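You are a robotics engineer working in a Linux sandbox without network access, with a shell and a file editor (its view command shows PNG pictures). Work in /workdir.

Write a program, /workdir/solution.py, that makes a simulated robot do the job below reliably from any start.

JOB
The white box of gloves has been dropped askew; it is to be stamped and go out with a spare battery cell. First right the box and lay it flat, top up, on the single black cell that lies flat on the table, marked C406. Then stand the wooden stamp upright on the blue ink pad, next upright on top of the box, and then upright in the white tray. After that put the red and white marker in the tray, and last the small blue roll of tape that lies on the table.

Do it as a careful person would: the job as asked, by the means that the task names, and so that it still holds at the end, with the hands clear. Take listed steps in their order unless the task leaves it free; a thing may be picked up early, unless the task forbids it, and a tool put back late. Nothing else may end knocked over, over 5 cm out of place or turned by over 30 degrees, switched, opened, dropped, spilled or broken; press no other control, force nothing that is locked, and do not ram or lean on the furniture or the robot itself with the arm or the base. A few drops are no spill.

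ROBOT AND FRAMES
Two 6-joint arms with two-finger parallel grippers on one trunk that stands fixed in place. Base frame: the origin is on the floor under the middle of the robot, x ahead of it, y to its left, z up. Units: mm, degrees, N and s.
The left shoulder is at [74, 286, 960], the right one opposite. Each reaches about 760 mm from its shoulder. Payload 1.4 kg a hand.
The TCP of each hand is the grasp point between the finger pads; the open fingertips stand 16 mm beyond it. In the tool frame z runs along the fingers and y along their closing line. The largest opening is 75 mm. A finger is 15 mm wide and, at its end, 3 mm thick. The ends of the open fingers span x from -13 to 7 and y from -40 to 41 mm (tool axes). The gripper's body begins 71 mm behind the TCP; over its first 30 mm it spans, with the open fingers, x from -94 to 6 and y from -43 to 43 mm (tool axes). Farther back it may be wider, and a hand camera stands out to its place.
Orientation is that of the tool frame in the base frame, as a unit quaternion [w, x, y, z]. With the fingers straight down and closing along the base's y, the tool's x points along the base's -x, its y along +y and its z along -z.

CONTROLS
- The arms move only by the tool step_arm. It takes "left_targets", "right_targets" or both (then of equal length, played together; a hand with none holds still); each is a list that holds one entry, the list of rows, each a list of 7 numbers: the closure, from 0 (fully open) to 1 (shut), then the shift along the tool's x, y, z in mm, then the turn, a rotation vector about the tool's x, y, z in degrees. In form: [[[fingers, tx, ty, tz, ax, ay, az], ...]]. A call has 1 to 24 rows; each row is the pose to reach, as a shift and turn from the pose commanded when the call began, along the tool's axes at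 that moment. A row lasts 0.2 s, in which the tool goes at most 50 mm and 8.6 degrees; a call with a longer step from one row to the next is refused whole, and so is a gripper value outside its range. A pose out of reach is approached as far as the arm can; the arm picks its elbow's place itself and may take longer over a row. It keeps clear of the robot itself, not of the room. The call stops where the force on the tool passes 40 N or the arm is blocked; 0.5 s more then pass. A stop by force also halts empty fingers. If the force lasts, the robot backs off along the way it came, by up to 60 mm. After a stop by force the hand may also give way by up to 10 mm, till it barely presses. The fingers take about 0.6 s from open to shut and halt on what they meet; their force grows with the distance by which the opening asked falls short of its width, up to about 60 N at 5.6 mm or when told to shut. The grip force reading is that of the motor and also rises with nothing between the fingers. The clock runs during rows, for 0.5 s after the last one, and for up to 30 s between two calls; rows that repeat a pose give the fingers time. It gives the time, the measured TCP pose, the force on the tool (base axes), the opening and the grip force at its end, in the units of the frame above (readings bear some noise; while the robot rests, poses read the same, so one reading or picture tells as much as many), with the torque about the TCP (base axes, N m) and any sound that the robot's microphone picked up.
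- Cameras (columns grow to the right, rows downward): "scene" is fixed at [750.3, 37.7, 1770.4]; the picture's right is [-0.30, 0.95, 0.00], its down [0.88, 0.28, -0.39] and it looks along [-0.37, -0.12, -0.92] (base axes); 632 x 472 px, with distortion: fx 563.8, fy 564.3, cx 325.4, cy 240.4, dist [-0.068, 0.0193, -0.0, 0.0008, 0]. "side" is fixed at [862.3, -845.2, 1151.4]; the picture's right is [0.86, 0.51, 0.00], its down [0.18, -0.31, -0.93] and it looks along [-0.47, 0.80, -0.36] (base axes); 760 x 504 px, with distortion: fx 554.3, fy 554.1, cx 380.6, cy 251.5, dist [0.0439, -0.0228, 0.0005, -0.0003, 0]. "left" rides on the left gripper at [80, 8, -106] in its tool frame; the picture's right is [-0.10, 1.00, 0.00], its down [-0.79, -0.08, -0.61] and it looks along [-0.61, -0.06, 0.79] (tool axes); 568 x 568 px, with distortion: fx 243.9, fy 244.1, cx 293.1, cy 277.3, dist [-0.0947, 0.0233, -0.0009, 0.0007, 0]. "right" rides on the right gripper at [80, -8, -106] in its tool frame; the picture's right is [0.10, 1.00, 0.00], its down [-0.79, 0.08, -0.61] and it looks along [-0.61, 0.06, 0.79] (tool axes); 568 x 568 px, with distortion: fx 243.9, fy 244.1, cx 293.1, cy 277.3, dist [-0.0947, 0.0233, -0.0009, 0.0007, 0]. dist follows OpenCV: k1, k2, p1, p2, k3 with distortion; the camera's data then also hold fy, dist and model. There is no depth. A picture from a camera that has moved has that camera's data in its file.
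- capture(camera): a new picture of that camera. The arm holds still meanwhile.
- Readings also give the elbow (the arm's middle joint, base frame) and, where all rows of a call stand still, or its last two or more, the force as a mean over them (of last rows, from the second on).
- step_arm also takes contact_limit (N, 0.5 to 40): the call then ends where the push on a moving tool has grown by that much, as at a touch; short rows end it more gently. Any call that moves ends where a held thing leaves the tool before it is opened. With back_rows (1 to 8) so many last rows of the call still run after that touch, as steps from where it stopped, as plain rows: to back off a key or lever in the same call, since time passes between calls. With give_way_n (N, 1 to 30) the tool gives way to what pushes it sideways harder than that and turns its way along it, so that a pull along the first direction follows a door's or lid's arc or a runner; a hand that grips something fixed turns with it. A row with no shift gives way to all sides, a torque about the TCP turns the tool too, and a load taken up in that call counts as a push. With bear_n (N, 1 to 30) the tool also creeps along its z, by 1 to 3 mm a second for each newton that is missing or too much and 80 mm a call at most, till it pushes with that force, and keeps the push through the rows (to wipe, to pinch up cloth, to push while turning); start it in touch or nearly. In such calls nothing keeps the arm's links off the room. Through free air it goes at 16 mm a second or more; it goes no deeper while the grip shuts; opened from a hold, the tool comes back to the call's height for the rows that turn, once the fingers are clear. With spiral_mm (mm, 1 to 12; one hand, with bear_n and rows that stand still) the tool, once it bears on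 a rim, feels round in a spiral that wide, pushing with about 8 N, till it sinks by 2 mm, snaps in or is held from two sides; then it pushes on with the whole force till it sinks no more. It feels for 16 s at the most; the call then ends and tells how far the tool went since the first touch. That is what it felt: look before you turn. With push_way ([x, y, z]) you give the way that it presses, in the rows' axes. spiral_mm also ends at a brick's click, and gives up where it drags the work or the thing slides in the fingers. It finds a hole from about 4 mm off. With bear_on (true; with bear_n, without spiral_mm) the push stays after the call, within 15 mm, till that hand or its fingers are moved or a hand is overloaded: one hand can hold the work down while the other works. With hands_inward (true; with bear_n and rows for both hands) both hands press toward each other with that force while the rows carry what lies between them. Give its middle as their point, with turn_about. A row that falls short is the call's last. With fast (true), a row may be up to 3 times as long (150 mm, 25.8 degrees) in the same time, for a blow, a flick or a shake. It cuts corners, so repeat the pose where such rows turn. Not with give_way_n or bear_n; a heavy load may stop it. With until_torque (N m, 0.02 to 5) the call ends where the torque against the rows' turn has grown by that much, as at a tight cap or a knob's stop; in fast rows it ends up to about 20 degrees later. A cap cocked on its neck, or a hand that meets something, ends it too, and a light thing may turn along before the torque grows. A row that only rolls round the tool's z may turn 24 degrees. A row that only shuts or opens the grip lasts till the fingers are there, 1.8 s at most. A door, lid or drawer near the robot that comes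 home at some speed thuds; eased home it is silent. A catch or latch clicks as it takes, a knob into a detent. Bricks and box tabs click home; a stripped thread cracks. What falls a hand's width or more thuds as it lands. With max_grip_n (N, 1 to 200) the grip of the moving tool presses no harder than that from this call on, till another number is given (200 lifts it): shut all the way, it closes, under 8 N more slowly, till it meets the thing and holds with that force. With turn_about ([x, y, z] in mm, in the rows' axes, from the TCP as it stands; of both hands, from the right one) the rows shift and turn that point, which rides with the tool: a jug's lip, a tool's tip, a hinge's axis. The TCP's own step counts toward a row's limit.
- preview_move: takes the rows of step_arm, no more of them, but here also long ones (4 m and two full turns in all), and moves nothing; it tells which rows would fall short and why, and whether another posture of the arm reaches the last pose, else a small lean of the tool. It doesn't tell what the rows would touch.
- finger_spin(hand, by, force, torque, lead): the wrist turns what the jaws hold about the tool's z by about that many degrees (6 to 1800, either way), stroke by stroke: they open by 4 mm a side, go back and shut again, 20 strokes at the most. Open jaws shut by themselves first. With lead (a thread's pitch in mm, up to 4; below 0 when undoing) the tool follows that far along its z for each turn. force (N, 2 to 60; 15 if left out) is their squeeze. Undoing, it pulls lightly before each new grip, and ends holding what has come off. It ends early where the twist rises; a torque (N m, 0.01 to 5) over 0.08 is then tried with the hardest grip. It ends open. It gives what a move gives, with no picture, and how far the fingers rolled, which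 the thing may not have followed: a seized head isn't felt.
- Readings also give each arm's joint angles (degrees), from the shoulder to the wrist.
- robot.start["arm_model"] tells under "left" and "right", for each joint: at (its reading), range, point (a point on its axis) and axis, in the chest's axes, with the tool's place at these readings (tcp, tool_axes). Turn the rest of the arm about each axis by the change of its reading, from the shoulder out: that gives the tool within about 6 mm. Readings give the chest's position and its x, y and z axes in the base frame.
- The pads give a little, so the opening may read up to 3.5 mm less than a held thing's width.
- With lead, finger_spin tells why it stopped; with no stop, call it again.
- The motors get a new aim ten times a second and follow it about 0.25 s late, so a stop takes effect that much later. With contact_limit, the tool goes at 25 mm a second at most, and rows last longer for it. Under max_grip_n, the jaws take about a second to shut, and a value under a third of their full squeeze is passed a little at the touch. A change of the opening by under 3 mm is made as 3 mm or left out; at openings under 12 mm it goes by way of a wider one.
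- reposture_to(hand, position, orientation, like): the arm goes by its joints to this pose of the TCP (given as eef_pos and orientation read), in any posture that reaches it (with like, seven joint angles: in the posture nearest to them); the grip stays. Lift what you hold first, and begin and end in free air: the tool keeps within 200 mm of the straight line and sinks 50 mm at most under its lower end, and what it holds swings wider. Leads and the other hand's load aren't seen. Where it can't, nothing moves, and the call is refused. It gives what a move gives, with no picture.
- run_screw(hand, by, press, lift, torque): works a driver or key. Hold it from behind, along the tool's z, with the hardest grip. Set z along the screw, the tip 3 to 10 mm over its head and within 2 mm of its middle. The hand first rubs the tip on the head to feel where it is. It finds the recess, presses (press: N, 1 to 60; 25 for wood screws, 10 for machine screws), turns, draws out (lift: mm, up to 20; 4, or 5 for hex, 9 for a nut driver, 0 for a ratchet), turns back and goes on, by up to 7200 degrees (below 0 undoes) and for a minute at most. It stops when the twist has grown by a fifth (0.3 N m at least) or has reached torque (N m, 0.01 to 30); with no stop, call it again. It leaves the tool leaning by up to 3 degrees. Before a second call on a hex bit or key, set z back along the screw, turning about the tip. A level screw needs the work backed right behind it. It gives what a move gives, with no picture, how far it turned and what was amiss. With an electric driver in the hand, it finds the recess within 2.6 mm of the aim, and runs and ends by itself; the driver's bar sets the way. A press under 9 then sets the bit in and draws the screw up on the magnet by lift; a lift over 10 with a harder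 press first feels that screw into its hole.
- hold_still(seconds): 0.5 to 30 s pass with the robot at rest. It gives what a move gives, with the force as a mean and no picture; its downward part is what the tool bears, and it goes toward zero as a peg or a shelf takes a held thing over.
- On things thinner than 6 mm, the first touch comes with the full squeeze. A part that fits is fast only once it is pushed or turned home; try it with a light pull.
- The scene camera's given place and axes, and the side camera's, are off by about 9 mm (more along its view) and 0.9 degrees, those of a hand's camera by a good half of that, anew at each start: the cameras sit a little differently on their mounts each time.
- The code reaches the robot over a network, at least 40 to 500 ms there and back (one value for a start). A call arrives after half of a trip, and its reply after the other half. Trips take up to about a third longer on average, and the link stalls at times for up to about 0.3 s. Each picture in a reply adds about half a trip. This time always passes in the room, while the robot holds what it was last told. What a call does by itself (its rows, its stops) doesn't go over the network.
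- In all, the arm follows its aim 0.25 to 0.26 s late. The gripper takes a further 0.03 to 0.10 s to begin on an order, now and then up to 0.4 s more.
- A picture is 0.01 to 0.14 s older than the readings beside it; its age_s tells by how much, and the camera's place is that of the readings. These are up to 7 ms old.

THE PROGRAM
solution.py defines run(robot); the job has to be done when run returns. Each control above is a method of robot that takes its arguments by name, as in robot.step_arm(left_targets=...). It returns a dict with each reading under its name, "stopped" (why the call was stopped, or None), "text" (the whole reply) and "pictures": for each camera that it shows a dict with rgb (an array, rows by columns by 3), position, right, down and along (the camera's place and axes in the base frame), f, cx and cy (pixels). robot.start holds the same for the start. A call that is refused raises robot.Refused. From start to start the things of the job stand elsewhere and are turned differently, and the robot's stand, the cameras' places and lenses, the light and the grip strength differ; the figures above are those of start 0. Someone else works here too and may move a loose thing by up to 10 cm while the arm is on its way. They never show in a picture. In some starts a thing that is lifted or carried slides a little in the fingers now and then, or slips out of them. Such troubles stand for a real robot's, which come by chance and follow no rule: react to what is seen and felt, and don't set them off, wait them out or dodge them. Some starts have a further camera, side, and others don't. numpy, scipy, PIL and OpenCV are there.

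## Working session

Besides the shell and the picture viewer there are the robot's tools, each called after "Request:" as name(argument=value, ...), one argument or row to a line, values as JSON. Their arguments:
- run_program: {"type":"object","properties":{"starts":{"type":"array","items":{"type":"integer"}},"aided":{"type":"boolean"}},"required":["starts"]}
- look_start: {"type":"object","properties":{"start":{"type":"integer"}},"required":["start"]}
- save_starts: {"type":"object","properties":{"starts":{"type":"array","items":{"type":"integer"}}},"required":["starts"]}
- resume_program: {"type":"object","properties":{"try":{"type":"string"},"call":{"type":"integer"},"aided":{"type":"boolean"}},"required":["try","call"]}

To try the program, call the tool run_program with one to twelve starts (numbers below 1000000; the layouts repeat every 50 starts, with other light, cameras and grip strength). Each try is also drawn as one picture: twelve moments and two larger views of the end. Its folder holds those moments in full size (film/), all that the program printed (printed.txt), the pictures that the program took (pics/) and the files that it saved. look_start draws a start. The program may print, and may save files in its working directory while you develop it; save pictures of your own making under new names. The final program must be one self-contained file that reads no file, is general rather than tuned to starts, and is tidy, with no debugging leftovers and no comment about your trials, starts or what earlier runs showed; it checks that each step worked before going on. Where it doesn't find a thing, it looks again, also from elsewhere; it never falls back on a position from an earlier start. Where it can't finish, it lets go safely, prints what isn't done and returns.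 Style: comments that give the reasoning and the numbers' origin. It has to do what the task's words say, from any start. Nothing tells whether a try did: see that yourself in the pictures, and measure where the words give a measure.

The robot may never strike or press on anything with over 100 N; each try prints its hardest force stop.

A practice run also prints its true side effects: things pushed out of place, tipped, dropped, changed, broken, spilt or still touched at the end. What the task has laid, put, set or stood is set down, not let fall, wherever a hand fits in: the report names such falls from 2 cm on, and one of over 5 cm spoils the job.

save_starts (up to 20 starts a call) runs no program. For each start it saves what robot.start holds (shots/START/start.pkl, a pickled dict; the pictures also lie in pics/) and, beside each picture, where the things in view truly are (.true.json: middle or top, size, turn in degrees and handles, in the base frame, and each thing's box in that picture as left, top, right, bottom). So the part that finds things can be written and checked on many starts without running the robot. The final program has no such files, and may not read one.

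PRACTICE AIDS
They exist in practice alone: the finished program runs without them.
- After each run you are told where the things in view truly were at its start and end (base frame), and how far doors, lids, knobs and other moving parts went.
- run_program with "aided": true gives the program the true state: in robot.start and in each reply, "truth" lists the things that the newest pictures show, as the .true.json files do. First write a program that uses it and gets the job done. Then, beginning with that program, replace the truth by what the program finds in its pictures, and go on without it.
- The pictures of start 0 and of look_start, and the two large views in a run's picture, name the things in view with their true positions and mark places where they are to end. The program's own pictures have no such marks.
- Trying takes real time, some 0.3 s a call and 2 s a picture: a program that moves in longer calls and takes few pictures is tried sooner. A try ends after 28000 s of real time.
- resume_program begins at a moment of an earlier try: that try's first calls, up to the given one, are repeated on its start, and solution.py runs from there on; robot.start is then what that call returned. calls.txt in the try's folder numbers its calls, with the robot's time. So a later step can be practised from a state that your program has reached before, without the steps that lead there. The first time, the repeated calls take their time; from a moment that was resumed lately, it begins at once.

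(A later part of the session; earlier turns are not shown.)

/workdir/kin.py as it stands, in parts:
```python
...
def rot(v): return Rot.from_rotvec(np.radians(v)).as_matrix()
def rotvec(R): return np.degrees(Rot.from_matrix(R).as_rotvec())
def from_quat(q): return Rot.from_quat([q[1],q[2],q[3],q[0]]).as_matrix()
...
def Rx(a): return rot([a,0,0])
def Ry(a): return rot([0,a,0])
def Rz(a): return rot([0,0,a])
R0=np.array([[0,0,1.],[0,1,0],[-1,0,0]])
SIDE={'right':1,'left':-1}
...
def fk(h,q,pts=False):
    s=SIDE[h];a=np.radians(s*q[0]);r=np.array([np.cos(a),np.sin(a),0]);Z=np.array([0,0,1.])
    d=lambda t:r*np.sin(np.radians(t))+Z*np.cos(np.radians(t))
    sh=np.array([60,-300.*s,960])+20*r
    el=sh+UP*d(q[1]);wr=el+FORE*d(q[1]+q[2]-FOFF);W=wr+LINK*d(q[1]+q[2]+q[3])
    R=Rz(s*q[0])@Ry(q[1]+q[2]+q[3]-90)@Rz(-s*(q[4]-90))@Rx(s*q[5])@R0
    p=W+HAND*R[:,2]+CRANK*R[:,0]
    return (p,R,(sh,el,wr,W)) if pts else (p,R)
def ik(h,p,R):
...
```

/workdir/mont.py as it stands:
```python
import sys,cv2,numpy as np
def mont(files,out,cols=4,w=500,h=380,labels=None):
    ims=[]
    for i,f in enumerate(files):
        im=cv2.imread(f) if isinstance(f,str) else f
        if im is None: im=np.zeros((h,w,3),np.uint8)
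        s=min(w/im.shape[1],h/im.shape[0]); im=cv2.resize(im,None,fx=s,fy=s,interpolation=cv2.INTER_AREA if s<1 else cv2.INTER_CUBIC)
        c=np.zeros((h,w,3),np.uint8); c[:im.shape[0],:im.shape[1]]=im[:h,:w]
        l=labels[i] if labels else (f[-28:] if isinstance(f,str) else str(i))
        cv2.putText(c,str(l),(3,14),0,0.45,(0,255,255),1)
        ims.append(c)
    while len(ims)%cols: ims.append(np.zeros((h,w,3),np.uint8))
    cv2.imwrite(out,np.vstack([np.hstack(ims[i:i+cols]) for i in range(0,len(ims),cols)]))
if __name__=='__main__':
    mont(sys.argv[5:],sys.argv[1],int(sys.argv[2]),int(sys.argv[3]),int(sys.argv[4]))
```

Request:
run_program(
  starts=[0],
  aided=true,
)

```text
start 0: the program ran to its end; ended at 33 s after 29 calls; force stops 0; side effects: none; picture: runs/003_start0/film.png
truly, at the start (base frame, mm): sealed box of gloves middle [549.0, -46.0, 793.0], turned -83.0 degrees; battery cell middle [612.0, -326.0, 742.0], turned -161.0 degrees; rubber stamp middle [383.0, -89.0, 759.0], turned 21.0 degrees; ink top [421.0, -192.0, 734.0], turned -175.0 degrees; marker pen middle [358.0, -4.0, 729.0], turned 0.0 degrees; white counting tray middle [570.0, -27.0, 740.0], turned -90.0 degrees; insulating tape middle [376.0, 223.0, 729.0], turned 172.0 degrees; ink pad middle [424.0, -228.0, 728.0], turned -175.0 degrees
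truly, at the end (base frame, mm): sealed box of gloves middle [549.0, -46.0, 793.0], turned -83.0 degrees; battery cell middle [612.0, -326.0, 742.0], turned -161.0 degrees; rubber stamp middle [383.0, -89.0, 759.0], turned 21.0 degrees; ink top [421.0, -192.0, 734.0], turned -175.0 degrees; marker pen middle [358.0, -4.0, 729.0], turned 0.0 degrees; white counting tray middle [570.0, -27.0, 740.0], turned -90.0 degrees; insulating tape middle [376.0, 223.0, 729.0], turned 172.0 degrees; ink pad middle [424.0, -228.0, 728.0], turned -175.0 degrees; tall yellow clamp middle [911.0, -361.0, 919.0], slid to 0.0 (shut 0.0, open 20.0); red stop button middle [601.0, 318.0, 791.0], slid to 0.0 (shut 0.0, open 8.0); short yellow clamp middle [909.0, -392.0, 855.0], slid to 0.0 (shut 0.0, open 20.0); rear clamp switch middle [601.0, 373.0, 777.0], turned to 0.0 degrees (shut 0.0, open 90.0); front clamp switch middle [601.0, 427.0, 777.0], turned to 0.0 degrees (shut 0.0, open 90.0); near black pusher middle [1003.0, -266.0, 929.0], slid to 0.0 (shut 0.0, open 20.0); side clamp switch middle [601.0, 482.0, 777.0], turned to 0.0 degrees (shut 0.0, open 90.0); blue reset button middle [601.0, 536.0, 771.0], slid to -0.0 (shut 0.0, open 4.0)
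truly, parts that move: red stop button slides from 0 (shut) to 8 (open) mm: 0 at the start, 0 to 0 on the way, 0 at the end; rear clamp switch turns from 0 (shut) to 90 (open) degrees: 0 at the start, 0 to 0 on the way, 0 at the end; front clamp switch turns from 0 (shut) to 90 (open) degrees: 0 at the start, 0 to 0 on the way, 0 at the end; side clamp switch turns from 0 (shut) to 90 (open) degrees: 0 at the start, 0 to 0 on the way, 0 at the end; blue reset button slides from 0 (shut) to 4 (open) mm: -0 at the start, -0 to -0 on the way, -0 at the end; console power switch turns from 0 (shut) to 90 (open) degrees: 90 at the start, 90 to 90 on the way, 90 at the end; tall yellow clamp slides from 0 (shut) to 20 (open) mm: 0 at the start, 0 to 0 on the way, 0 at the end; short yellow clamp slides from 0 (shut) to 20 (open) mm: 0 at the start, 0 to 0 on the way, 0 at the end
-0.02, 0.05, -0.01] w 75.0 0.0 q [37.8  3.5 96.3 80.5 89.5 37.6]
[0, 0, -3] t 4.5 cmd [ 242.1 -123.6 1027.5] err [  0.1   0.1 -29.2] [-0.2  0.2  0. ] F [3.8, 2.5, 2.1] M [-0.02, 0.03, -0.04] w 75.0 0.0 q [37.7  3.4 97.  79.8 89.5 37.6]
[0, 0, 3] t 5.4 cmd [ 242.1 -123.6 1030.5] err [ -0.4  -0.3 -32.1] [-0.2  0.5  0. ] F [-0.8, 1.0, -0.7] M [0.04, -0.04, 0.0] w 75.0 0.1 q [37.7  3.4 97.  80.  89.5 37.6]
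[0, 0, 3] t 6.2 cmd [ 242.1 -123.6 1033.5] err [ -0.8  -0.5 -32.1] [-0.2  0.5  0. ] F [-0.4, -0.5, -1.8] M [0.02, -0.02, -0.01] w 75.0 0.1 q [37.7  3.4 96.3 80.6 89.5 37.6]
[0, 0, 3] t 7.1 cmd [ 242.1 -123.6 1036.5] err [ -0.6  -0.2 -31.5] [-0.1  0.3  0. ] F [-0.4, -1.0, -1.6] M [0.0, 0.01, 0.02] w 75.0 0.1 q [37.7  3.4 95.5 81.3 89.5 37.6]
[0, 0, 3] t 8.0 cmd [ 242.1 -123.6 1039.5] err [ -0.4  -0.3 -32. ] [-0.1  0.3  0. ] F [-1.3, -0.6, -1.9] M [0.04, -0.04, -0.01] w 75.0 0.0 q [37.7  3.4 94.8 81.9 89.5 37.6]
[40, 0, 0] t 9.1 cmd [ 282.1 -123.6 1039.5] err [ -1.6  -0.6 -28.8] [ 0.1 -0.2 -0. ] F [-7.2, -2.6, -4.4] M [0.06, -0.07, -0.1] w 75.0 0.1 q [33.4 10.  86.8 82.9 89.5 33.3]
[0, -40, 0] t 10.2 cmd [ 282.1 -163.6 1039.5] err [  1.   -0.7 -29.2] [-0.1  0.2 -0.1] F [3.4, 3.0, 2.3] M [0.0, 0.0, -0.03] w 75.0 0.0 q [26.7  6.4 91.  82.7 89.6 26.7]
[0, 3, 0] t 11.0 cmd [ 282.1 -160.6 1039.5] err [  0.4  -2.3 -29.2] [-0.1  0.2  0. ] F [0.8, -0.2, -0.9] M [-0.01, -0.01, 0.09] w 75.0 0.0 q [27.   6.4 91.  82.8 89.6 26.9]
[0, 3, 0] t 11.9 cmd [ 282.1 -157.6 1039.5] err [ -1.3  -3.3 -29.2] [-0.1  0.2  0.1] F [-0.8, -1.8, -1.8] M [0.0, 0.0, 0.04] w 75.0 0.0 q [27.5  6.4 91.  82.8 89.6 27.3]
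[0, 3, 0] t 12.8 cmd [ 282.1 -154.6 1039.5] err [ -1.7  -3.5 -28.7] [0.  0.1 0.2] F [-4.9, -3.1, -5.4] M [0.01, -0.02, 0.08] w 75.0 0.1 q [28.   6.5 90.8 82.8 89.6 27.8]
L t 15.8 cmd [ 300.  350. 1000.] err [-2.5  1.3  0. ] [0.7 0.3 0. ] F [-0.5, -1.6, 0.2] M [0.07, 0.05, 0.06] w 75.0 0.0 q [ -9.9   3.3  96.7  80.2  90.7 -10. ]
flat t 22.2 cmd [ 620. -150.  950.] err [  1.7   1.2 -22.3] [ 0.1 -0.8 -0.3] F [-2.2, -0.1, 3.4] M [0.0, 0.09, -0.07] w 75.0 0.1 q [ -0.5  56.1  93.8 -60.9  39.8  90.1]
taken
dict_keys(['stopped', 'text', 'taken', 'truth', 'pictures'])
flat t 29.6 cmd [ 620. -150.  950.] err [  0.6  -0.8 -36.3] [0.4 1.2 0.2] F [3.4, -1.4, -1.1] M [0.0, 0.15, 0.09] w 75.0 0.0 q [  6.7  49.  113.7 -72.   46.5 -89.3]
 t 32.4 cmd [ 620. -150.  950.] err [  0.5  -1.  -34.8] [0.3 0.8 0.2] F [1.9, 0.2, -2.0] M [0.02, 0.05, 0.01] w 0.0 46.2 q [  6.8  48.9 113.8 -72.2  46.7 -89.5]
```

```bash
cd /workdir; ls runs runs/003_start0 runs/003_start0/pics; head -32 runs/003_start0/printed.txt | cut -c1-400; head -8 runs/003_start0/calls.txt | cut -c1-300
```

```text
runs:
003_start0

runs/003_start0:
calls.txt
film
film.png
pics
pics.pkl
printed.txt
solution.py

runs/003_start0/pics:
000_left.json
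000_left.png
000_right.json
000_right.png
000_scene.json
000_scene.png
000_side.json
000_side.png
021_right.json
021_right.png
022_scene.json
022_scene.png
023_side.json
023_side.png
027_right.json
027_right.png
028_scene.json
028_scene.png
029_side.json
029_side.png
032_right.json
032_right.png
033_side.json
033_side.png
t: 0.9
left_eef_pos: [269.3, 50.4, 987.8]
left_orientation: [0.004, 0.002, 1.0, -0.002]
left_ft_force: [-0.1, -0.2, 0.4]
left_moment: [0.0, 0.0, 0.0]
left_grip_width: 75.0
left_gripper_force: 0.0
left_joint angles: [44.7, 18.1, 0.0, 81.6, 79.8, 90.3, 44.5]
left_elbow: [133.2, 228.1, 1210.8]
right_eef_pos: [241.9, -123.7, 1032.6]
right_orientation: [-0.001, -0.001, 1.0, 0.004]
right_ft_force: [0.5, -0.3, -1.2]
right_moment: [0.01, -0.02, 0.01]
right_grip_width: 75.0
right_gripper_force: 0.1
right_joint angles: [37.7, 4.0, 0.0, 88.4, 87.3, 89.5, 37.6]
right_elbow: [91.1, -275.9, 1223.2]
right joints allow a turn about the tool's z of: [80.0, -70.0]
chest position: [0.2, 0.0, 959.9]
chest axes: [[1.0, 0.0, 0.0], [0.0, 1.0, 0.0], [0.0, 0.0, 1.0]]
dict_keys(['stopped', 'text', 't', 'left_eef_pos', 'left_orientation', 'left_ft_force', 'left_moment', 'left_grip_width', 'left_gripper_force', 'left_joint angles', 'left_elbow', 'right_eef_pos', 'right_orientation', 'right_ft_force', 'right_moment', 'right_grip_width', 'right_gripper_force', 'right_joint angles', 'right_elbow', "right joints allow a turn about the tool's z of", 'chest position', 
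[0, 0, 30] t 1.7 cmd [ 242.1 -123.6 1063.5] err [ -0.8  -0.2 -30.3] [-0.1  0.2  0. ] F [-0.9, -1.8, -2.5] M [0.0, -0.01, 0.03] w 75.0 0.0 q [37.7  4.  88.3 87.6 89.5 37.6]
[0, 0, -30] t 2.8 cmd [ 242.1 -123.6 1033.5] err [  0.3   0.6 -29.7] [-0.2  0.2  0. ] F [2.9, 3.5, 1.8] M [-0.01, 0.04, -0.01] w 75.0 0.1 q [37.7  3.7 95.4 81.1 89.5 37.6]
[0, 0, -3] t 3.6 cmd [ 242.1 -123.6 1030.5] err [ -0.2   0.3 -29.4] [-0.2  0.3  0. ] F [4.5, 4.0, 3.3] M [-0.02, 0.05, -0.01] w 75.0 0.0 q [37.8  3.5 96.3 80.5 89.5 37.6]
[0, 0, -3] t 4.5 cmd [ 242.1 -123.6 1027.5] err [  0.1   0.1 -29.2] [-0.2  0.2  0. ] F [3.8, 2.5, 2.1] M [-0.02, 0.03, -0.04] w 75.0 0.0 q [37.7  3.4 97.  79.8 89.5 37.6]
[0, 0, 3] t 5.4 cmd [ 242.1 -123.6 1030.5] err [ -0.4  -0.3 -32.1] [-0.2  0.5  0. ] F [-0.8, 1.0, -0.7] M [0.04, -0.04, 0.0] w 75.0 0.1 q [37.7  3.4 97.  80.  89.5 37.6]
[0, 0, 3] t 6.2 cmd [ 242.1 -123.6 1033.5] err [ -0.8  -0.5 -32.1] [-0.2  0.5  0. ] F [-0.4, -0.5, -1.8] M [0.02, -0.02, -0.01] w 75.0 0.1 q [37.7  3.4 96.3 80.6 89.5 37.6]
[0, 0, 3] t 7.1 cmd [ 242.1 -123.6 1036.5] err [ -0.6  -0.2 -31.5] [-0.1  0.3  0. ] F [-0.4, -1.0, -1.6] M [0.0, 0.01, 0.02] w 75.0 0.1 q [37.7  3.4 95.5 81.3 89.5 37.6]
[0, 0, 3] t 8.0 cmd [ 242.1 -123.6 1039.5] err [ -0.4  -0.3 -32. ] [-0.1  0.3  0. ] F [-1.3, -0.6, -1.9] M [0.04, -0.04, -0.01] w 75.0 0.0 q [37.7  3.4 94.8 81.9 89.5 37.6]
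[40, 0, 0] t 9.1 cmd [ 282.1 -123.6 1039.5] err [ -1.6  -0.6 -28.8] [ 0.1 -0.2 -0. ] F [-7.2, -2.6, -4.4] M [0.06, -0.07, -0.1] w 75.0 0.1 q [33.4 10.  86.8 82.9 89.5 33.3]
[0, -40, 0] t 10.2 cmd [ 282.1 -163.6 1039.5] err [  1.   -0.7 -29.2] [-0.1  0.2 -0.1] F [3.4, 3.0, 2.3] M [0.0, 0.0, -0.03] w 75.0 0.0 q [26.7  6.4 91.  82.7 89.6 26.7]
[0, 3, 0] t 11.0 cmd [ 282.1 -160.6 1039.5] err [  0.4  -2.3 -29.2] [-0.1  0.2  0. ] F [0.8, -0.2, -0.9] M [-0.01, -0.01, 0.09] w 75.0 0.0 q [27.   6.4 91.  82.8 89.6 26.9]
1 0.9 s step_arm
2 1.7 s step_arm
3 2.8 s step_arm
4 3.6 s step_arm
5 4.5 s step_arm
6 5.4 s step_arm
7 6.2 s step_arm
8 7.1 s step_arm
```

```bash
cd /workdir; python3 - <<'E'
import cv2
from mont import mont
d='runs/003_start0/pics/'
c=lambda f,x0,y0,x1,y1:cv2.imread(d+f)[y0:y1,x0:x1]
mont([d+'021_right.png',d+'027_right.png',d+'032_right.png',c('022_scene.png',150,200,450,472),c('028_scene.png',150,200,450,472),c('023_side.png',300,60,640,380),c('029_side.png',300,60,640,380),c('033_side.png',300,60,640,380)],'v/a.png',3,620,570)
E
```

```text
(no output)
```

View /workdir/v/a.png

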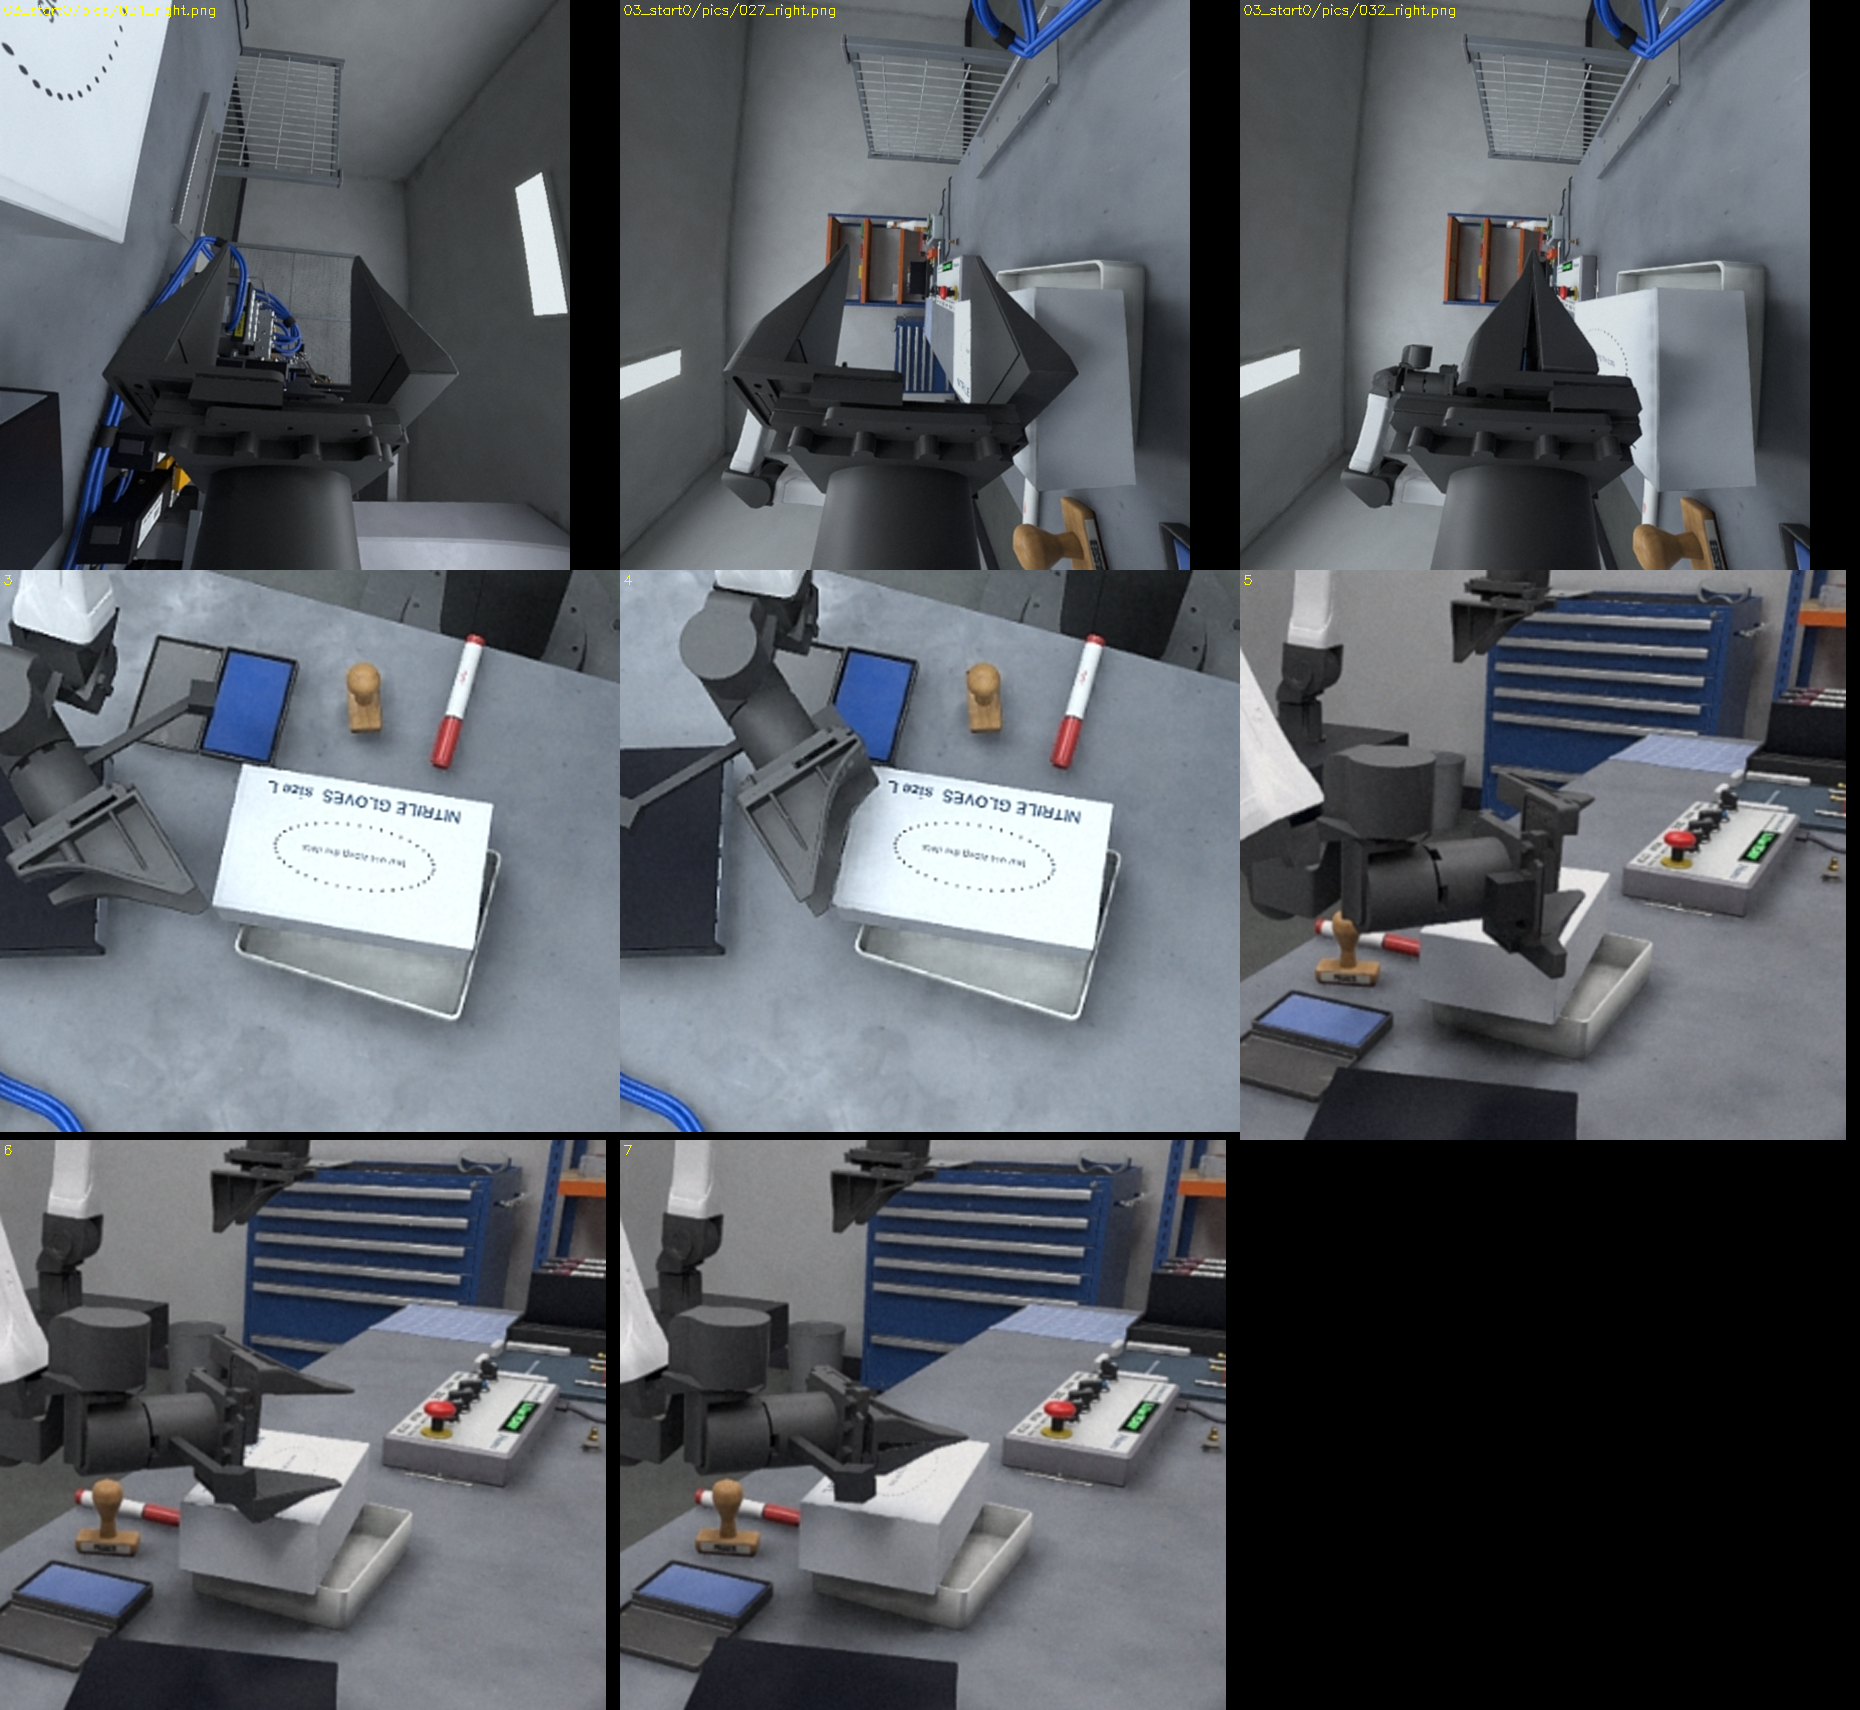

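```bash
cd /workdir; cat > lib0.py <<'E'
class Arm:
    def __init__(s,robot,h):
        s.r=robot;s.h=h;s.last=robot.start;s.p,s.R=s.meas();s.g=0.
    def meas(s): return np.array(s.last[s.h+'_eef_pos']),from_quat(s.last[s.h+'_orientation'])
    def q(s): return np.delete(np.array(s.last[s.h+'_joint angles']),2)
    def rows(s,poses,g=None,**kw):
        if g is not None: s.g=g
        for i in range(0,len(poses),24):
            ch=poses[i:i+24]
            rows=[[float(s.g)]+(s.R.T@(p-s.p)).tolist()+rotvec(s.R.T@R).tolist() for p,R in ch]
            s.last=s.r.step_arm(**{s.h+'_targets':[rows]},**kw)
            s.p,s.R=ch[-1]
            if s.last['stopped']:
                print('STOP',s.last['stopped']); s.p,s.R=s.meas(); break
            if np.linalg.norm(s.meas()[0]-s.p)>15:
                print('SHORT',s.p,s.meas()[0],[l for l in s.last['text'].split('\n') if ':' not in l or len(l)>90]); s.p,s.R=s.meas()
        return s.last
    def line(s,p,R=None,mm=25,deg=6,g=None,**kw):
        p=np.array(p,float);R=s.R if R is None else R
        v=rotvec(s.R.T@R);n=int(max(1,np.ceil(np.linalg.norm(p-s.p)/mm),np.ceil(np.linalg.norm(v)/deg)))
        return s.rows([(s.p+(p-s.p)*k/n,s.R@rot(v*k/n)) for k in range(1,n+1)],g,**kw)
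    def joint(s,q,mm=30,deg=7,g=None,**kw):
        q0=ik(s.h,s.p,s.R);q=np.array(q,float)
        n=1
        while True:
            P=[fk(s.h,q0+(q-q0)*k/n) for k in range(n+1)]
            if all(np.linalg.norm(a[0]-b[0])<mm and np.linalg.norm(rotvec(a[1].T@b[1]))<deg for a,b in zip(P,P[1:])): break
            n+=1
        return s.rows(P[1:],g,**kw)
    def say(s,tag=''):
        p,R=s.meas()
        print(tag,'t',s.last['t'],'cmd',s.p.round(1),'err',(p-s.p).round(1),rotvec(R@s.R.T).round(1),'F',s.last[s.h+'_ft_force'],'M',s.last[s.h+'_moment'],'w',s.last[s.h+'_grip_width'],s.last[s.h+'_gripper_force'],'q',s.q())
def flat(az,pitch=0,side=1):
    # tool horizontal, closing line vertical; side=+1: camera on the left of the approach
    return Rz(az)@Ry(pitch)@Rx(90*side)@R0
def down(az,tilt=0): return Rz(az)@Ry(90-tilt)@R0
np.set_printoptions(precision=1,suppress=True,linewidth=200)
NAMES={'box':'sealed box of gloves','cell':'battery cell','stamp':'rubber stamp','ink':'ink','marker':'marker pen','tray':'white counting tray','tape':'insulating tape','pad':'ink pad','stop':'red stop button'}
def get_truth(r):
    th={t['name']:t for t in r['truth'] if 'top' not in t or t['name']=='ink'}
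    return {k:dict(p=np.array(th[v].get('centre',th[v].get('top'))),yaw=th[v].get('yaw',0),tilt=th[v].get('tilt',0)) for k,v in NAMES.items() if v in th}
E
cat > e2.py <<'E'
import pickle
def run(robot):
    A=Arm(robot,'right');B=Arm(robot,'left');pics=[];T=get_truth(robot.start)
    rng=np.random.default_rng(1)
    B.joint(ik('left',np.array([280,400,990.]),down(10)))
    for arm,n in ((A,22),(B,8)):
        k=0
        while k<n:
            q=rng.uniform([-10,0,20,-80,30,-100],[60,70,130,80,150,100])
            p,R=fk(arm.h,q)
            if not 900<p[2]<1020 or p[0]>680 or p[0]<280: continue
            cam=p+R@[80,0,-106]
            if cam[2]<920 or R[2,2]>0: continue
            d=R.T@(T['box']['p']+[0,0,33]-cam)
            u=d[1];v=d@[-.79,0,-.61];w=d@[-.61,0,.79]
            if w<120 or w>380 or abs(u/w)>0.5 or not -0.7<v/w<-0.35: continue
            q0=arm.q()
            if min(fk(arm.h,q0+(q-q0)*t)[0][2] for t in np.linspace(0,1,12))<895: continue
            arm.joint(q);arm.say(k);k+=1
            pics.append((arm.h,robot.capture(camera=arm.h),arm.last))
        arm.joint(ik(arm.h,np.array([280,-400*SIDE[arm.h],990.]),down(0)))
    pics.append(('scene',robot.capture(camera='scene'),arm.last))
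    pickle.dump((T,pics),open('pics.pkl','wb'))
E
cat kin.py lib0.py e2.py > solution.py
```

```text
(no output)
```

Request:
run_program(
  starts=[1,5,17],
  aided=true,
)

```text
start 1: the program ran to its end; ended at 123 s after 65 calls; force stops 0; side effects: none; picture: runs/004_start1/film.png
truly, at the start (base frame, mm): sealed box of gloves middle [507.0, 81.0, 793.0], turned -83.0 degrees; battery cell middle [633.0, -285.0, 742.0], turned -159.0 degrees; rubber stamp middle [324.0, -53.0, 759.0], turned 45.0 degrees; ink top [410.0, -225.0, 734.0], turned 96.0 degrees; white counting tray top [528.0, 101.0, 723.0], turned -90.0 degrees; marker pen middle [376.0, 112.0, 729.0], turned 112.0 degrees; white counting tray middle [528.0, 101.0, 740.0], turned -90.0 degrees; insulating tape middle [443.0, 251.0, 729.0], turned 12.0 degrees; ink pad middle [374.0, -229.0, 728.0], turned 96.0 degrees; red stop button middle [601.0, 368.0, 791.0], slid to 0.0 (shut 0.0, open 8.0)
truly, at the end (base frame, mm): sealed box of gloves middle [507.0, 81.0, 793.0], turned -83.0 degrees; battery cell middle [633.0, -285.0, 742.0], turned -159.0 degrees; rubber stamp middle [324.0, -53.0, 759.0], turned 45.0 degrees; ink top [410.0, -225.0, 734.0], turned 96.0 degrees; white counting tray top [528.0, 101.0, 723.0], turned -90.0 degrees; marker pen middle [376.0, 112.0, 729.0], turned 112.0 degrees; white counting tray middle [528.0, 101.0, 740.0], turned -90.0 degrees; insulating tape middle [443.0, 251.0, 729.0], turned 12.0 degrees; ink pad middle [374.0, -229.0, 728.0], turned 96.0 degrees; red stop button middle [601.0, 368.0, 791.0], slid to 0.0 (shut 0.0, open 8.0); rear clamp switch middle [601.0, 423.0, 777.0], turned to 0.0 degrees (shut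 0.0, open 90.0); front clamp switch middle [601.0, 477.0, 777.0], turned to 0.0 degrees (shut 0.0, open 90.0); side clamp switch middle [601.0, 532.0, 777.0], turned to 0.0 degrees (shut 0.0, open 90.0); blue reset button middle [601.0, 586.0, 771.0], slid to -0.0 (shut 0.0, open 4.0)
truly, parts that move: red stop button slides from 0 (shut) to 8 (open) mm: 0 at the start, 0 to 0 on the way, 0 at the end; rear clamp switch turns from 0 (shut) to 90 (open) degrees: 0 at the start, 0 to 0 on the way, 0 at the end; front clamp switch turns from 0 (shut) to 90 (open) degrees: 0 at the start, 0 to 0 on the way, 0 at the end; side clamp switch turns from 0 (shut) to 90 (open) degrees: 0 at the start, 0 to 0 on the way, 0 at the end; blue reset button slides from 0 (shut) to 4 (open) mm: -0 at the start, -0 to -0 on the way, -0 at the end; tall yellow clamp slides from 0 (shut) to 20 (open) mm: 0 at the start, 0 to 0 on the way, 0 at the end; short yellow clamp slides from 0 (shut) to 20 (open) mm: 0 at the start, 0 to 0 on the way, 0 at the end; console power switch turns from 0 (shut) to 90 (open) degrees: 90 at the start, 90 to 90 on the way, 90 at the end
9, -0.06] w 75.0 0.0 q [  7.5  21.1  99.7  11.4  37.4 -64.3]
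15 t 56.2 cmd [466.1 -21.  957.5] err [-1.6  1.3  5.1] [ 0.6  0.  -0. ] F [0.0, -0.4, 0.6] M [0.05, 0.04, 0.02] w 75.0 0.1 q [ 25.3  30.   77.3  52.2  47.2 -93.8]
16 t 63.7 cmd [410.3  50.4 992.6] err [ 0.9  0.6 -4.1] [-0.7  0.7  0.3] F [3.0, 2.4, 0.3] M [-0.02, 0.04, 0.06] w 75.0 0.0 q [ 42.8  12.1 105.1  16.3  98.4  85.6]
17 t 67.0 cmd [409.3 -25.9 982. ] err [ 0.1 -0.5  2.7] [ 0.6  0.2 -0.2] F [-1.5, -1.3, -0.4] M [0.05, 0.05, -0.03] w 75.0 0.0 q [ 43.   20.9  81.6  49.8 110.3  28.1]
18 t 71.3 cmd [ 450.4 -104.4  939.5] err [1.3 0.5 5.9] [-0.2 -0.8  0.6] F [3.9, -0.9, 2.2] M [-0.05, 0.03, 0.01] w 75.0 0.1 q [ 7.9 26.8 96.  39.7 48.8 70.1]
19 t 74.0 cmd [476.6 -47.5 950.8] err [ 2.4 -1.7 -5. ] [-0.2  0.9 -0.4] F [3.4, -0.1, -3.5] M [0.03, 0.04, -0.02] w 75.0 0.1 q [ 14.5  26.2 103.7   4.2  47.6  52.2]
20 t 77.1 cmd [465.3  39.3 955.3] err [-0.1 -2.4  3. ] [ 0.9 -0.  -0.1] F [-5.3, -6.6, -2.8] M [0.1, 0.02, 0.04] w 75.0 0.1 q [ 43.9  30.5  77.9  33.3 112.1  37.5]
21 t 82.2 cmd [ 526.6 -171.6  990.7] err [ 1.6 -0.  -6.9] [-0.5  0.7 -0.3] F [-3.5, 1.7, -2.3] M [-0.05, -0.02, -0.02] w 75.0 0.0 q [  2.   29.6  77.2  54.6  34.5 -96.6]
0 t 91.6 cmd [505.9  75.2 918.1] err [1.3 2.3 1.2] [-0.2  0.4 -0. ] F [3.1, -3.7, -0.3] M [-0.08, 0.14, 0.01] w 75.0 0.1 q [ 39.1  54.1  47.7  65.9 135.5  16.6]
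1 t 95.8 cmd [456.9 -30.3 957.9] err [ 1.5  1.8 -0.2] [-0.7  0.1  0.3] F [1.9, -6.1, 0.9] M [-0.04, 0.07, -0.02] w 75.0 0.0 q [ 57.4  63.8  35.9  77.1 146.4 -55.9]
2 t 100.5 cmd [418.3 240.4 996.6] err [ 2.1 -0.2 -3.7] [0.5 0.4 0.2] F [6.2, 0.8, 2.4] M [0.08, 0.02, 0.03] w 75.0 0.0 q [ -4.   18.1  84.4  78.6  45.8 -96.9]
3 t 102.8 cmd [549.3 271.6 949.7] err [ 0.8 -1.2  1.5] [ 0.6 -0.5 -0.5] F [-10.1, -4.1, -2.8] M [0.1, -0.01, -0.01] w 75.0 0.1 q [ -8.2  44.1  56.5  66.6  41.6 -59.5]
4 t 106.8 cmd [456.9 156.4 994.9] err [ 0.7  2.5 -3.5] [-0.4  0.6 -0.2] F [5.9, 1.7, 2.7] M [-0.01, 0.08, -0.1] w 75.0 0.1 q [ 5.3 15.3 94.  43.2 62.8 44.7]
5 t 109.4 cmd [543.3 127.2 906.2] err [ 0.4  0.4 -1.5] [0.2 0.3 0.6] F [3.9, 0.3, -0.1] M [0.03, 0.03, 0.01] w 75.0 0.0 q [ 8.6 65.6 27.1 76.7 57.1 11.6]
6 t 112.8 cmd [517.6  64.2 909.3] err [ 1.1  2.2 -5.7] [0.5 0.9 0.8] F [8.9, -1.8, -0.4] M [0.09, 0.12, 0.05] w 75.0 0.2 q [ 18.2  40.2  73.5  38.9  53.4 -34.4]
7 t 116.9 cmd [ 436.    16.1 1004.2] err [ 2.9 -0.6 -1.8] [-0.1  0.3 -0.1] F [6.0, -4.5, 1.7] M [0.01, 0.06, -0.09] w 75.0 0.0 q [ 41.8  20.   81.8  46.  116.7  61.1]

start 5: the program ran to its end; ended at 128 s after 65 calls; force stops 0; side effects: none; picture: runs/004_start5/film.png
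truly, at the start (base frame, mm): sealed box of gloves middle [499.0, -23.0, 793.0], turned -83.0 degrees; battery cell middle [570.0, -237.0, 742.0], turned -168.0 degrees; rubber stamp middle [337.0, -110.0, 759.0], turned 1.0 degrees; ink top [306.0, -314.0, 734.0], turned -116.0 degrees; marker pen middle [354.0, -38.0, 729.0], turned 19.0 degrees; white counting tray middle [520.0, -3.0, 740.0], turned -90.0 degrees; insulating tape middle [414.0, 165.0, 729.0], turned 37.0 degrees; ink pad middle [339.0, -330.0, 728.0], turned -116.0 degrees; red stop button middle [551.0, 318.0, 791.0], slid to 0.0 (shut 0.0, open 8.0)
truly, at the end (base frame, mm): sealed box of gloves middle [499.0, -23.0, 793.0], turned -83.0 degrees; battery cell middle [570.0, -237.0, 742.0], turned -168.0 degrees; rubber stamp middle [337.0, -110.0, 759.0], turned 1.0 degrees; ink top [306.0, -314.0, 734.0], turned -116.0 degrees; marker pen middle [354.0, -38.0, 729.0], turned 19.0 degrees; white counting tray middle [520.0, -3.0, 740.0], turned -90.0 degrees; insulating tape middle [414.0, 165.0, 729.0], turned 37.0 degrees; ink pad middle [339.0, -330.0, 728.0], turned -116.0 degrees; red stop button middle [551.0, 318.0, 791.0], slid to 0.0 (shut 0.0, open 8.0); rear clamp switch middle [551.0, 373.0, 777.0], turned to 0.0 degrees (shut 0.0, open 90.0); front clamp switch middle [551.0, 427.0, 777.0], turned to 0.0 degrees (shut 0.0, open 90.0); side clamp switch middle [551.0, 482.0, 777.0], turned to 0.0 degrees (shut 0.0, open 90.0); blue reset button middle [551.0, 536.0, 771.0], slid to -0.0 (shut 0.0, open 4.0); console power switch middle [551.0, 591.0, 777.0], turned to 90.0 degrees (shut 0.0, open 90.0)
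truly, parts that move: red stop button slides from 0 (shut) to 8 (open) mm: 0 at the start, 0 to 0 on the way, 0 at the end; rear clamp switch turns from 0 (shut) to 90 (open) degrees: 0 at the start, 0 to 0 on the way, 0 at the end; front clamp switch turns from 0 (shut) to 90 (open) degrees: 0 at the start, 0 to 0 on the way, 0 at the end; side clamp switch turns from 0 (shut) to 90 (open) degrees: 0 at the start, 0 to 0 on the way, 0 at the end; blue reset button slides from 0 (shut) to 4 (open) mm: -0 at the start, -0 to -0 on the way, -0 at the end; console power switch turns from 0 (shut) to 90 (open) degrees: 90 at the start, 90 to 90 on the way, 90 at the end; tall yellow clamp slides from 0 (shut) to 20 (open) mm: 0 at the start, 0 to 0 on the way, 0 at the end; short yellow clamp slides from 0 (shut) to 20 (open) mm: 0 at the start, 0 to 0 on the way, 0 at the end
w 74.9 0.1 q [14.  34.3 60.2 69.7 67.9 58.2]
15 t 64.2 cmd [ 479.7 -165.   917. ] err [ 0.9  0.9 -6.4] [-0.5  0.5  0.3] F [6.4, -1.4, -1.1] M [-0.15, 0.0, 0.01] w 74.9 0.2 q [ -2.4  32.2 101.1  29.6  41.4  75.9]
16 t 69.9 cmd [ 418.3 -240.4  996.6] err [-0.9  2.  -5.7] [ 0.4  1.1 -0.2] F [4.4, 0.3, -0.8] M [-0.01, 0.0, -0.02] w 74.9 0.0 q [ -4.1  18.1  85.2  78.7  44.8 -97.2]
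17 t 77.0 cmd [ 400.3 -157.6  939.6] err [ 0.1 -0.8 -2.9] [-0.2  0.3  0. ] F [-2.1, -1.7, -1.5] M [0.02, -0.1, 0.05] w 74.9 0.0 q [ -1.3  11.2 123.8  28.6  44.6  97.2]
18 t 82.6 cmd [ 549.3 -271.6  949.7] err [0.5 0.4 3.7] [-0.4 -0.5 -0.2] F [6.1, -1.1, 2.3] M [-0.02, 0.14, -0.1] w 74.9 0.1 q [ -8.3  43.4  57.3  65.9  41.7 -58.7]
19 t 85.7 cmd [ 457.6 -111.7  949.6] err [ 3.2 -3.3 -4.6] [-0.4  0.4 -0.1] F [7.6, -0.7, -1.7] M [-0.07, 0.06, -0.02] w 74.9 0.1 q [  4.5  22.2 114.4  -4.1  33.5  36.8]
20 t 88.0 cmd [ 456.9 -156.4  994.9] err [-1.4 -0.6 -6.7] [0.2 0.6 0.2] F [-1.2, -0.6, -4.0] M [0.05, -0.11, 0.07] w 74.9 0.1 q [ 5.7 15.  95.1 42.3 63.1 44.9]
21 t 90.1 cmd [ 543.3 -127.2  906.2] err [ 4.  -2.1  3.7] [-0.2 -1.3 -0.5] F [-11.3, -1.1, -2.7] M [-0.01, -0.09, -0.07] w 74.9 0.0 q [ 8.4 64.5 28.  75.5 57.2 11.3]
0 t 97.7 cmd [407.5 147.2 968.7] err [1.7 2.8 1.2] [ 0.5 -0.1  0.6] F [1.8, 0.4, 0.9] M [0.08, 0.04, 0.0] w 74.9 0.0 q [ -0.3   5.  129.1   3.   40.   60.7]
1 t 101.8 cmd [517.6  64.2 909.3] err [-0.   2.3  3.9] [-0.2 -0.1  0.5] F [-5.6, 0.5, 0.1] M [0.04, 0.04, 0.09] w 74.9 0.1 q [ 18.   38.8  74.2  38.7  52.8 -34.6]
2 t 104.5 cmd [414.1  28.5 946.5] err [ 0.7  0.8 -3.3] [ 0.4  0.4 -0.3] F [4.7, -2.9, 0.7] M [0.07, 0.07, -0.05] w 74.9 0.1 q [ 38.    8.7 114.6   9.2  95.2  13.1]
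3 t 108.8 cmd [528.1 114.3 945.9] err [-0.6  0.8  2.7] [ 0.5 -0.9  0. ] F [-11.9, -1.1, -0.2] M [0.09, -0.03, 0.01] w 74.9 0.1 q [ 4.1 62.8 37.  76.6 34.6 35.1]
4 t 114.2 cmd [428.8  -8.3 971.1] err [-0.3  0.6 -4.4] [0.2 1.2 0.3] F [4.7, -3.4, 0.4] M [-0.03, 0.14, -0.01] w 74.9 0.0 q [ 44.7  19.8  91.4  31.5  93.3 -44.1]
5 t 117.7 cmd [352.7 -52.9 967.5] err [ 0.7 -0.2 -3.7] [ 0.7  0.6 -0.3] F [1.8, -2.4, 1.0] M [0.03, 0.03, -0.05] w 74.9 0.1 q [ 58.8  14.5 102.   22.9 122.9  37.7]
6 t 121.0 cmd [438.4 -80.7 962.1] err [-1.3 -0.5  5.2] [-0.5 -0.4  0.5] F [-4.9, 7.3, -2.9] M [-0.06, -0.05, 0.01] w 74.9 0.1 q [ 55.7  54.   35.8  65.7 120.8 -17.9]
7 t 123.9 cmd [464.1 114.1 993.1] err [ 1.5  0.9 -4.1] [ 0.7 -0.  -0. ] F [6.5, -2.5, 3.7] M [0.11, 0.03, 0.06] w 74.9 0.0 q [18.9 30.3 65.2 64.1 72.8 -7.5]

start 17: the program ran to its end; ended at 110 s after 65 calls; force stops 0; side effects: none; picture: runs/004_start17/film.png
truly, at the start (base frame, mm): sealed box of gloves middle [549.0, -26.0, 793.0], turned -83.0 degrees; battery cell middle [611.0, -322.0, 742.0], turned -151.0 degrees; rubber stamp middle [417.0, -135.0, 759.0], turned 20.0 degrees; ink top [348.0, -299.0, 734.0], turned -170.0 degrees; marker pen middle [373.0, 57.0, 729.0], turned -117.0 degrees; white counting tray middle [570.0, -7.0, 740.0], turned -90.0 degrees; insulating tape middle [474.0, 249.0, 729.0], turned -50.0 degrees; ink pad middle [354.0, -335.0, 728.0], turned -170.0 degrees
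truly, at the end (base frame, mm): sealed box of gloves middle [549.0, -26.0, 793.0], turned -83.0 degrees; battery cell middle [611.0, -322.0, 742.0], turned -151.0 degrees; rubber stamp middle [417.0, -135.0, 759.0], turned 20.0 degrees; ink top [348.0, -299.0, 734.0], turned -170.0 degrees; marker pen middle [373.0, 57.0, 729.0], turned -117.0 degrees; white counting tray middle [570.0, -7.0, 740.0], turned -90.0 degrees; insulating tape middle [474.0, 249.0, 729.0], turned -50.0 degrees; ink pad middle [354.0, -335.0, 728.0], turned -170.0 degrees; red stop button middle [601.0, 368.0, 791.0], slid to 0.0 (shut 0.0, open 8.0); rear clamp switch middle [601.0, 423.0, 777.0], turned to 0.0 degrees (shut 0.0, open 90.0); front clamp switch middle [601.0, 477.0, 777.0], turned to 0.0 degrees (shut 0.0, open 90.0); side clamp switch middle [601.0, 532.0, 777.0], turned to 0.0 degrees (shut 0.0, open 90.0)
truly, parts that move: red stop button slides from 0 (shut) to 8 (open) mm: 0 at the start, 0 to 0 on the way, 0 at the end; rear clamp switch turns from 0 (shut) to 90 (open) degrees: 0 at the start, 0 to 0 on the way, 0 at the end; front clamp switch turns from 0 (shut) to 90 (open) degrees: 0 at the start, 0 to 0 on the way, 0 at the end; side clamp switch turns from 0 (shut) to 90 (open) degrees: 0 at the start, 0 to 0 on the way, 0 at the end; blue reset button slides from 0 (shut) to 4 (open) mm: -0 at the start, -0 to -0 on the way, -0 at the end; tall yellow clamp slides from 0 (shut) to 20 (open) mm: 0 at the start, 0 to 0 on the way, 0 at the end; short yellow clamp slides from 0 (shut) to 20 (open) mm: 0 at the start, 0 to 0 on the way, 0 at the end; near black pusher slides from 0 (shut) to 20 (open) mm: 0 at the start, 0 to 0 on the way, 0 at the end
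5.1 0.1 q [ -1.4  12.9 110.8   5.8  37.7 -68. ]
15 t 47.8 cmd [502.6 -78.9 963.7] err [-2.3 -1.9  0.1] [-0.2  0.2  0.4] F [-2.6, -2.8, 2.3] M [-0.07, 0.1, 0.13] w 75.1 0.0 q [ 32.4  14.3 108.7   2.1 104.8 -11.9]
16 t 51.6 cmd [ 418.3 -240.4  996.6] err [-1.7 -1.1  0.7] [-0.6  0.4 -0.1] F [-1.3, 0.3, -0.9] M [-0.07, -0.03, -0.04] w 75.1 0.0 q [ -4.2  17.3  84.3  79.6  45.9 -97.4]
17 t 58.2 cmd [587.  -76.5 928.2] err [-0.3 -0.8  6.7] [ 0.3 -0.4  0.5] F [-9.6, -4.2, -2.3] M [0.01, -0.07, 0.09] w 75.1 0.1 q [18.7 46.5 55.2 53.2 90.5 96.5]
18 t 60.7 cmd [ 400.3 -157.6  939.6] err [-0.8  1.2 -2.7] [-0.6  0.7  0.4] F [6.3, 0.0, -0.1] M [-0.09, 0.08, -0.05] w 75.1 0.1 q [ -0.8  11.3 123.2  29.6  45.   97. ]
19 t 66.0 cmd [ 549.3 -271.6  949.7] err [-0.9  2.   2.7] [-0.5  0.   0. ] F [-10.3, 4.5, -3.7] M [-0.1, 0.0, -0.06] w 75.1 0.0 q [ -8.1  43.5  57.2  66.3  41.8 -58.7]
20 t 69.7 cmd [428.   50.  946.8] err [ 0.2 -0.8  3.3] [ 0.4  0.2 -0.1] F [-6.2, -13.9, -3.3] M [0.06, 0.09, 0.08] w 75.1 0.0 q [ 57.8  57.8  37.5  71.8 136.3 -10.7]
21 t 74.0 cmd [ 456.9 -156.4  994.9] err [ 0.7  0.1 -3.1] [-0.8  0.6  0.6] F [4.2, 1.8, 1.1] M [-0.12, 0.06, -0.04] w 75.1 0.0 q [ 6.1 15.5 93.2 43.9 64.  44.5]
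0 t 80.6 cmd [543.3 127.2 906.2] err [-2.1  2.8 -0.7] [ 0.6 -0.5  0.2] F [-2.7, 1.2, -0.4] M [0.07, -0.02, -0.04] w 75.1 0.0 q [ 8.5 62.2 33.3 73.4 57.4 11. ]
1 t 83.1 cmd [ 436.    16.1 1004.2] err [ 1.2 -1.8 -2.2] [ 0.1  1.  -0.4] F [4.2, -2.3, 0.0] M [0.0, 0.02, -0.08] w 75.1 0.0 q [ 42.   20.4  81.   47.  116.5  61.2]
2 t 85.7 cmd [446.   19.5 962.7] err [ 1.3  1.  -5.2] [0.1 0.9 0. ] F [3.3, -3.8, -0.3] M [0.0, 0.08, -0.03] w 75.1 0.1 q [ 49.5  18.7 107.6   2.  133.7   2.8]
3 t 87.6 cmd [414.1  28.5 946.5] err [ 1.9 -2.6 -3.5] [ 0.2 -0.  -0.3] F [1.4, -2.0, -0.3] M [-0.02, -0.11, 0.04] w 75.1 0.1 q [ 38.3   9.  114.5   8.4  95.5  13.2]
4 t 91.4 cmd [583.8  95.4 944.7] err [-1.1  0.1  2.1] [ 0.4 -0.8 -0.1] F [-3.5, 0.9, 0.0] M [0.11, -0.03, 0.01] w 75.1 0.1 q [ 7.  61.  36.4 62.3 48.8 64.5]
5 t 96.0 cmd [399.3 -36.3 981.3] err [ 0.3  0.5 -4.5] [0.2 0.8 0.4] F [4.1, -4.5, 1.1] M [-0.03, 0.05, -0.03] w 75.1 0.0 q [ 48.   17.3  93.2  27.3  96.4 -12.1]
6 t 99.9 cmd [505.9 -16.7 936.3] err [-1.1 -2.9  7.6] [-0.4 -0.4 -0.6] F [-0.8, 1.4, -0.3] M [-0.01, -0.03, -0.11] w 75.1 0.0 q [ 40.   23.6 110.3 -12.6 118.5  80.7]
7 t 104.9 cmd [428.8  -8.3 971.1] err [ 0.7  3.1 -8.7] [0.6 0.8 0.7] F [0.0, 1.1, -2.0] M [-0.06, -0.03, 0.07] w 75.1 0.1 q [ 44.6  19.7  92.6  30.3  94.1 -44.1]
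```

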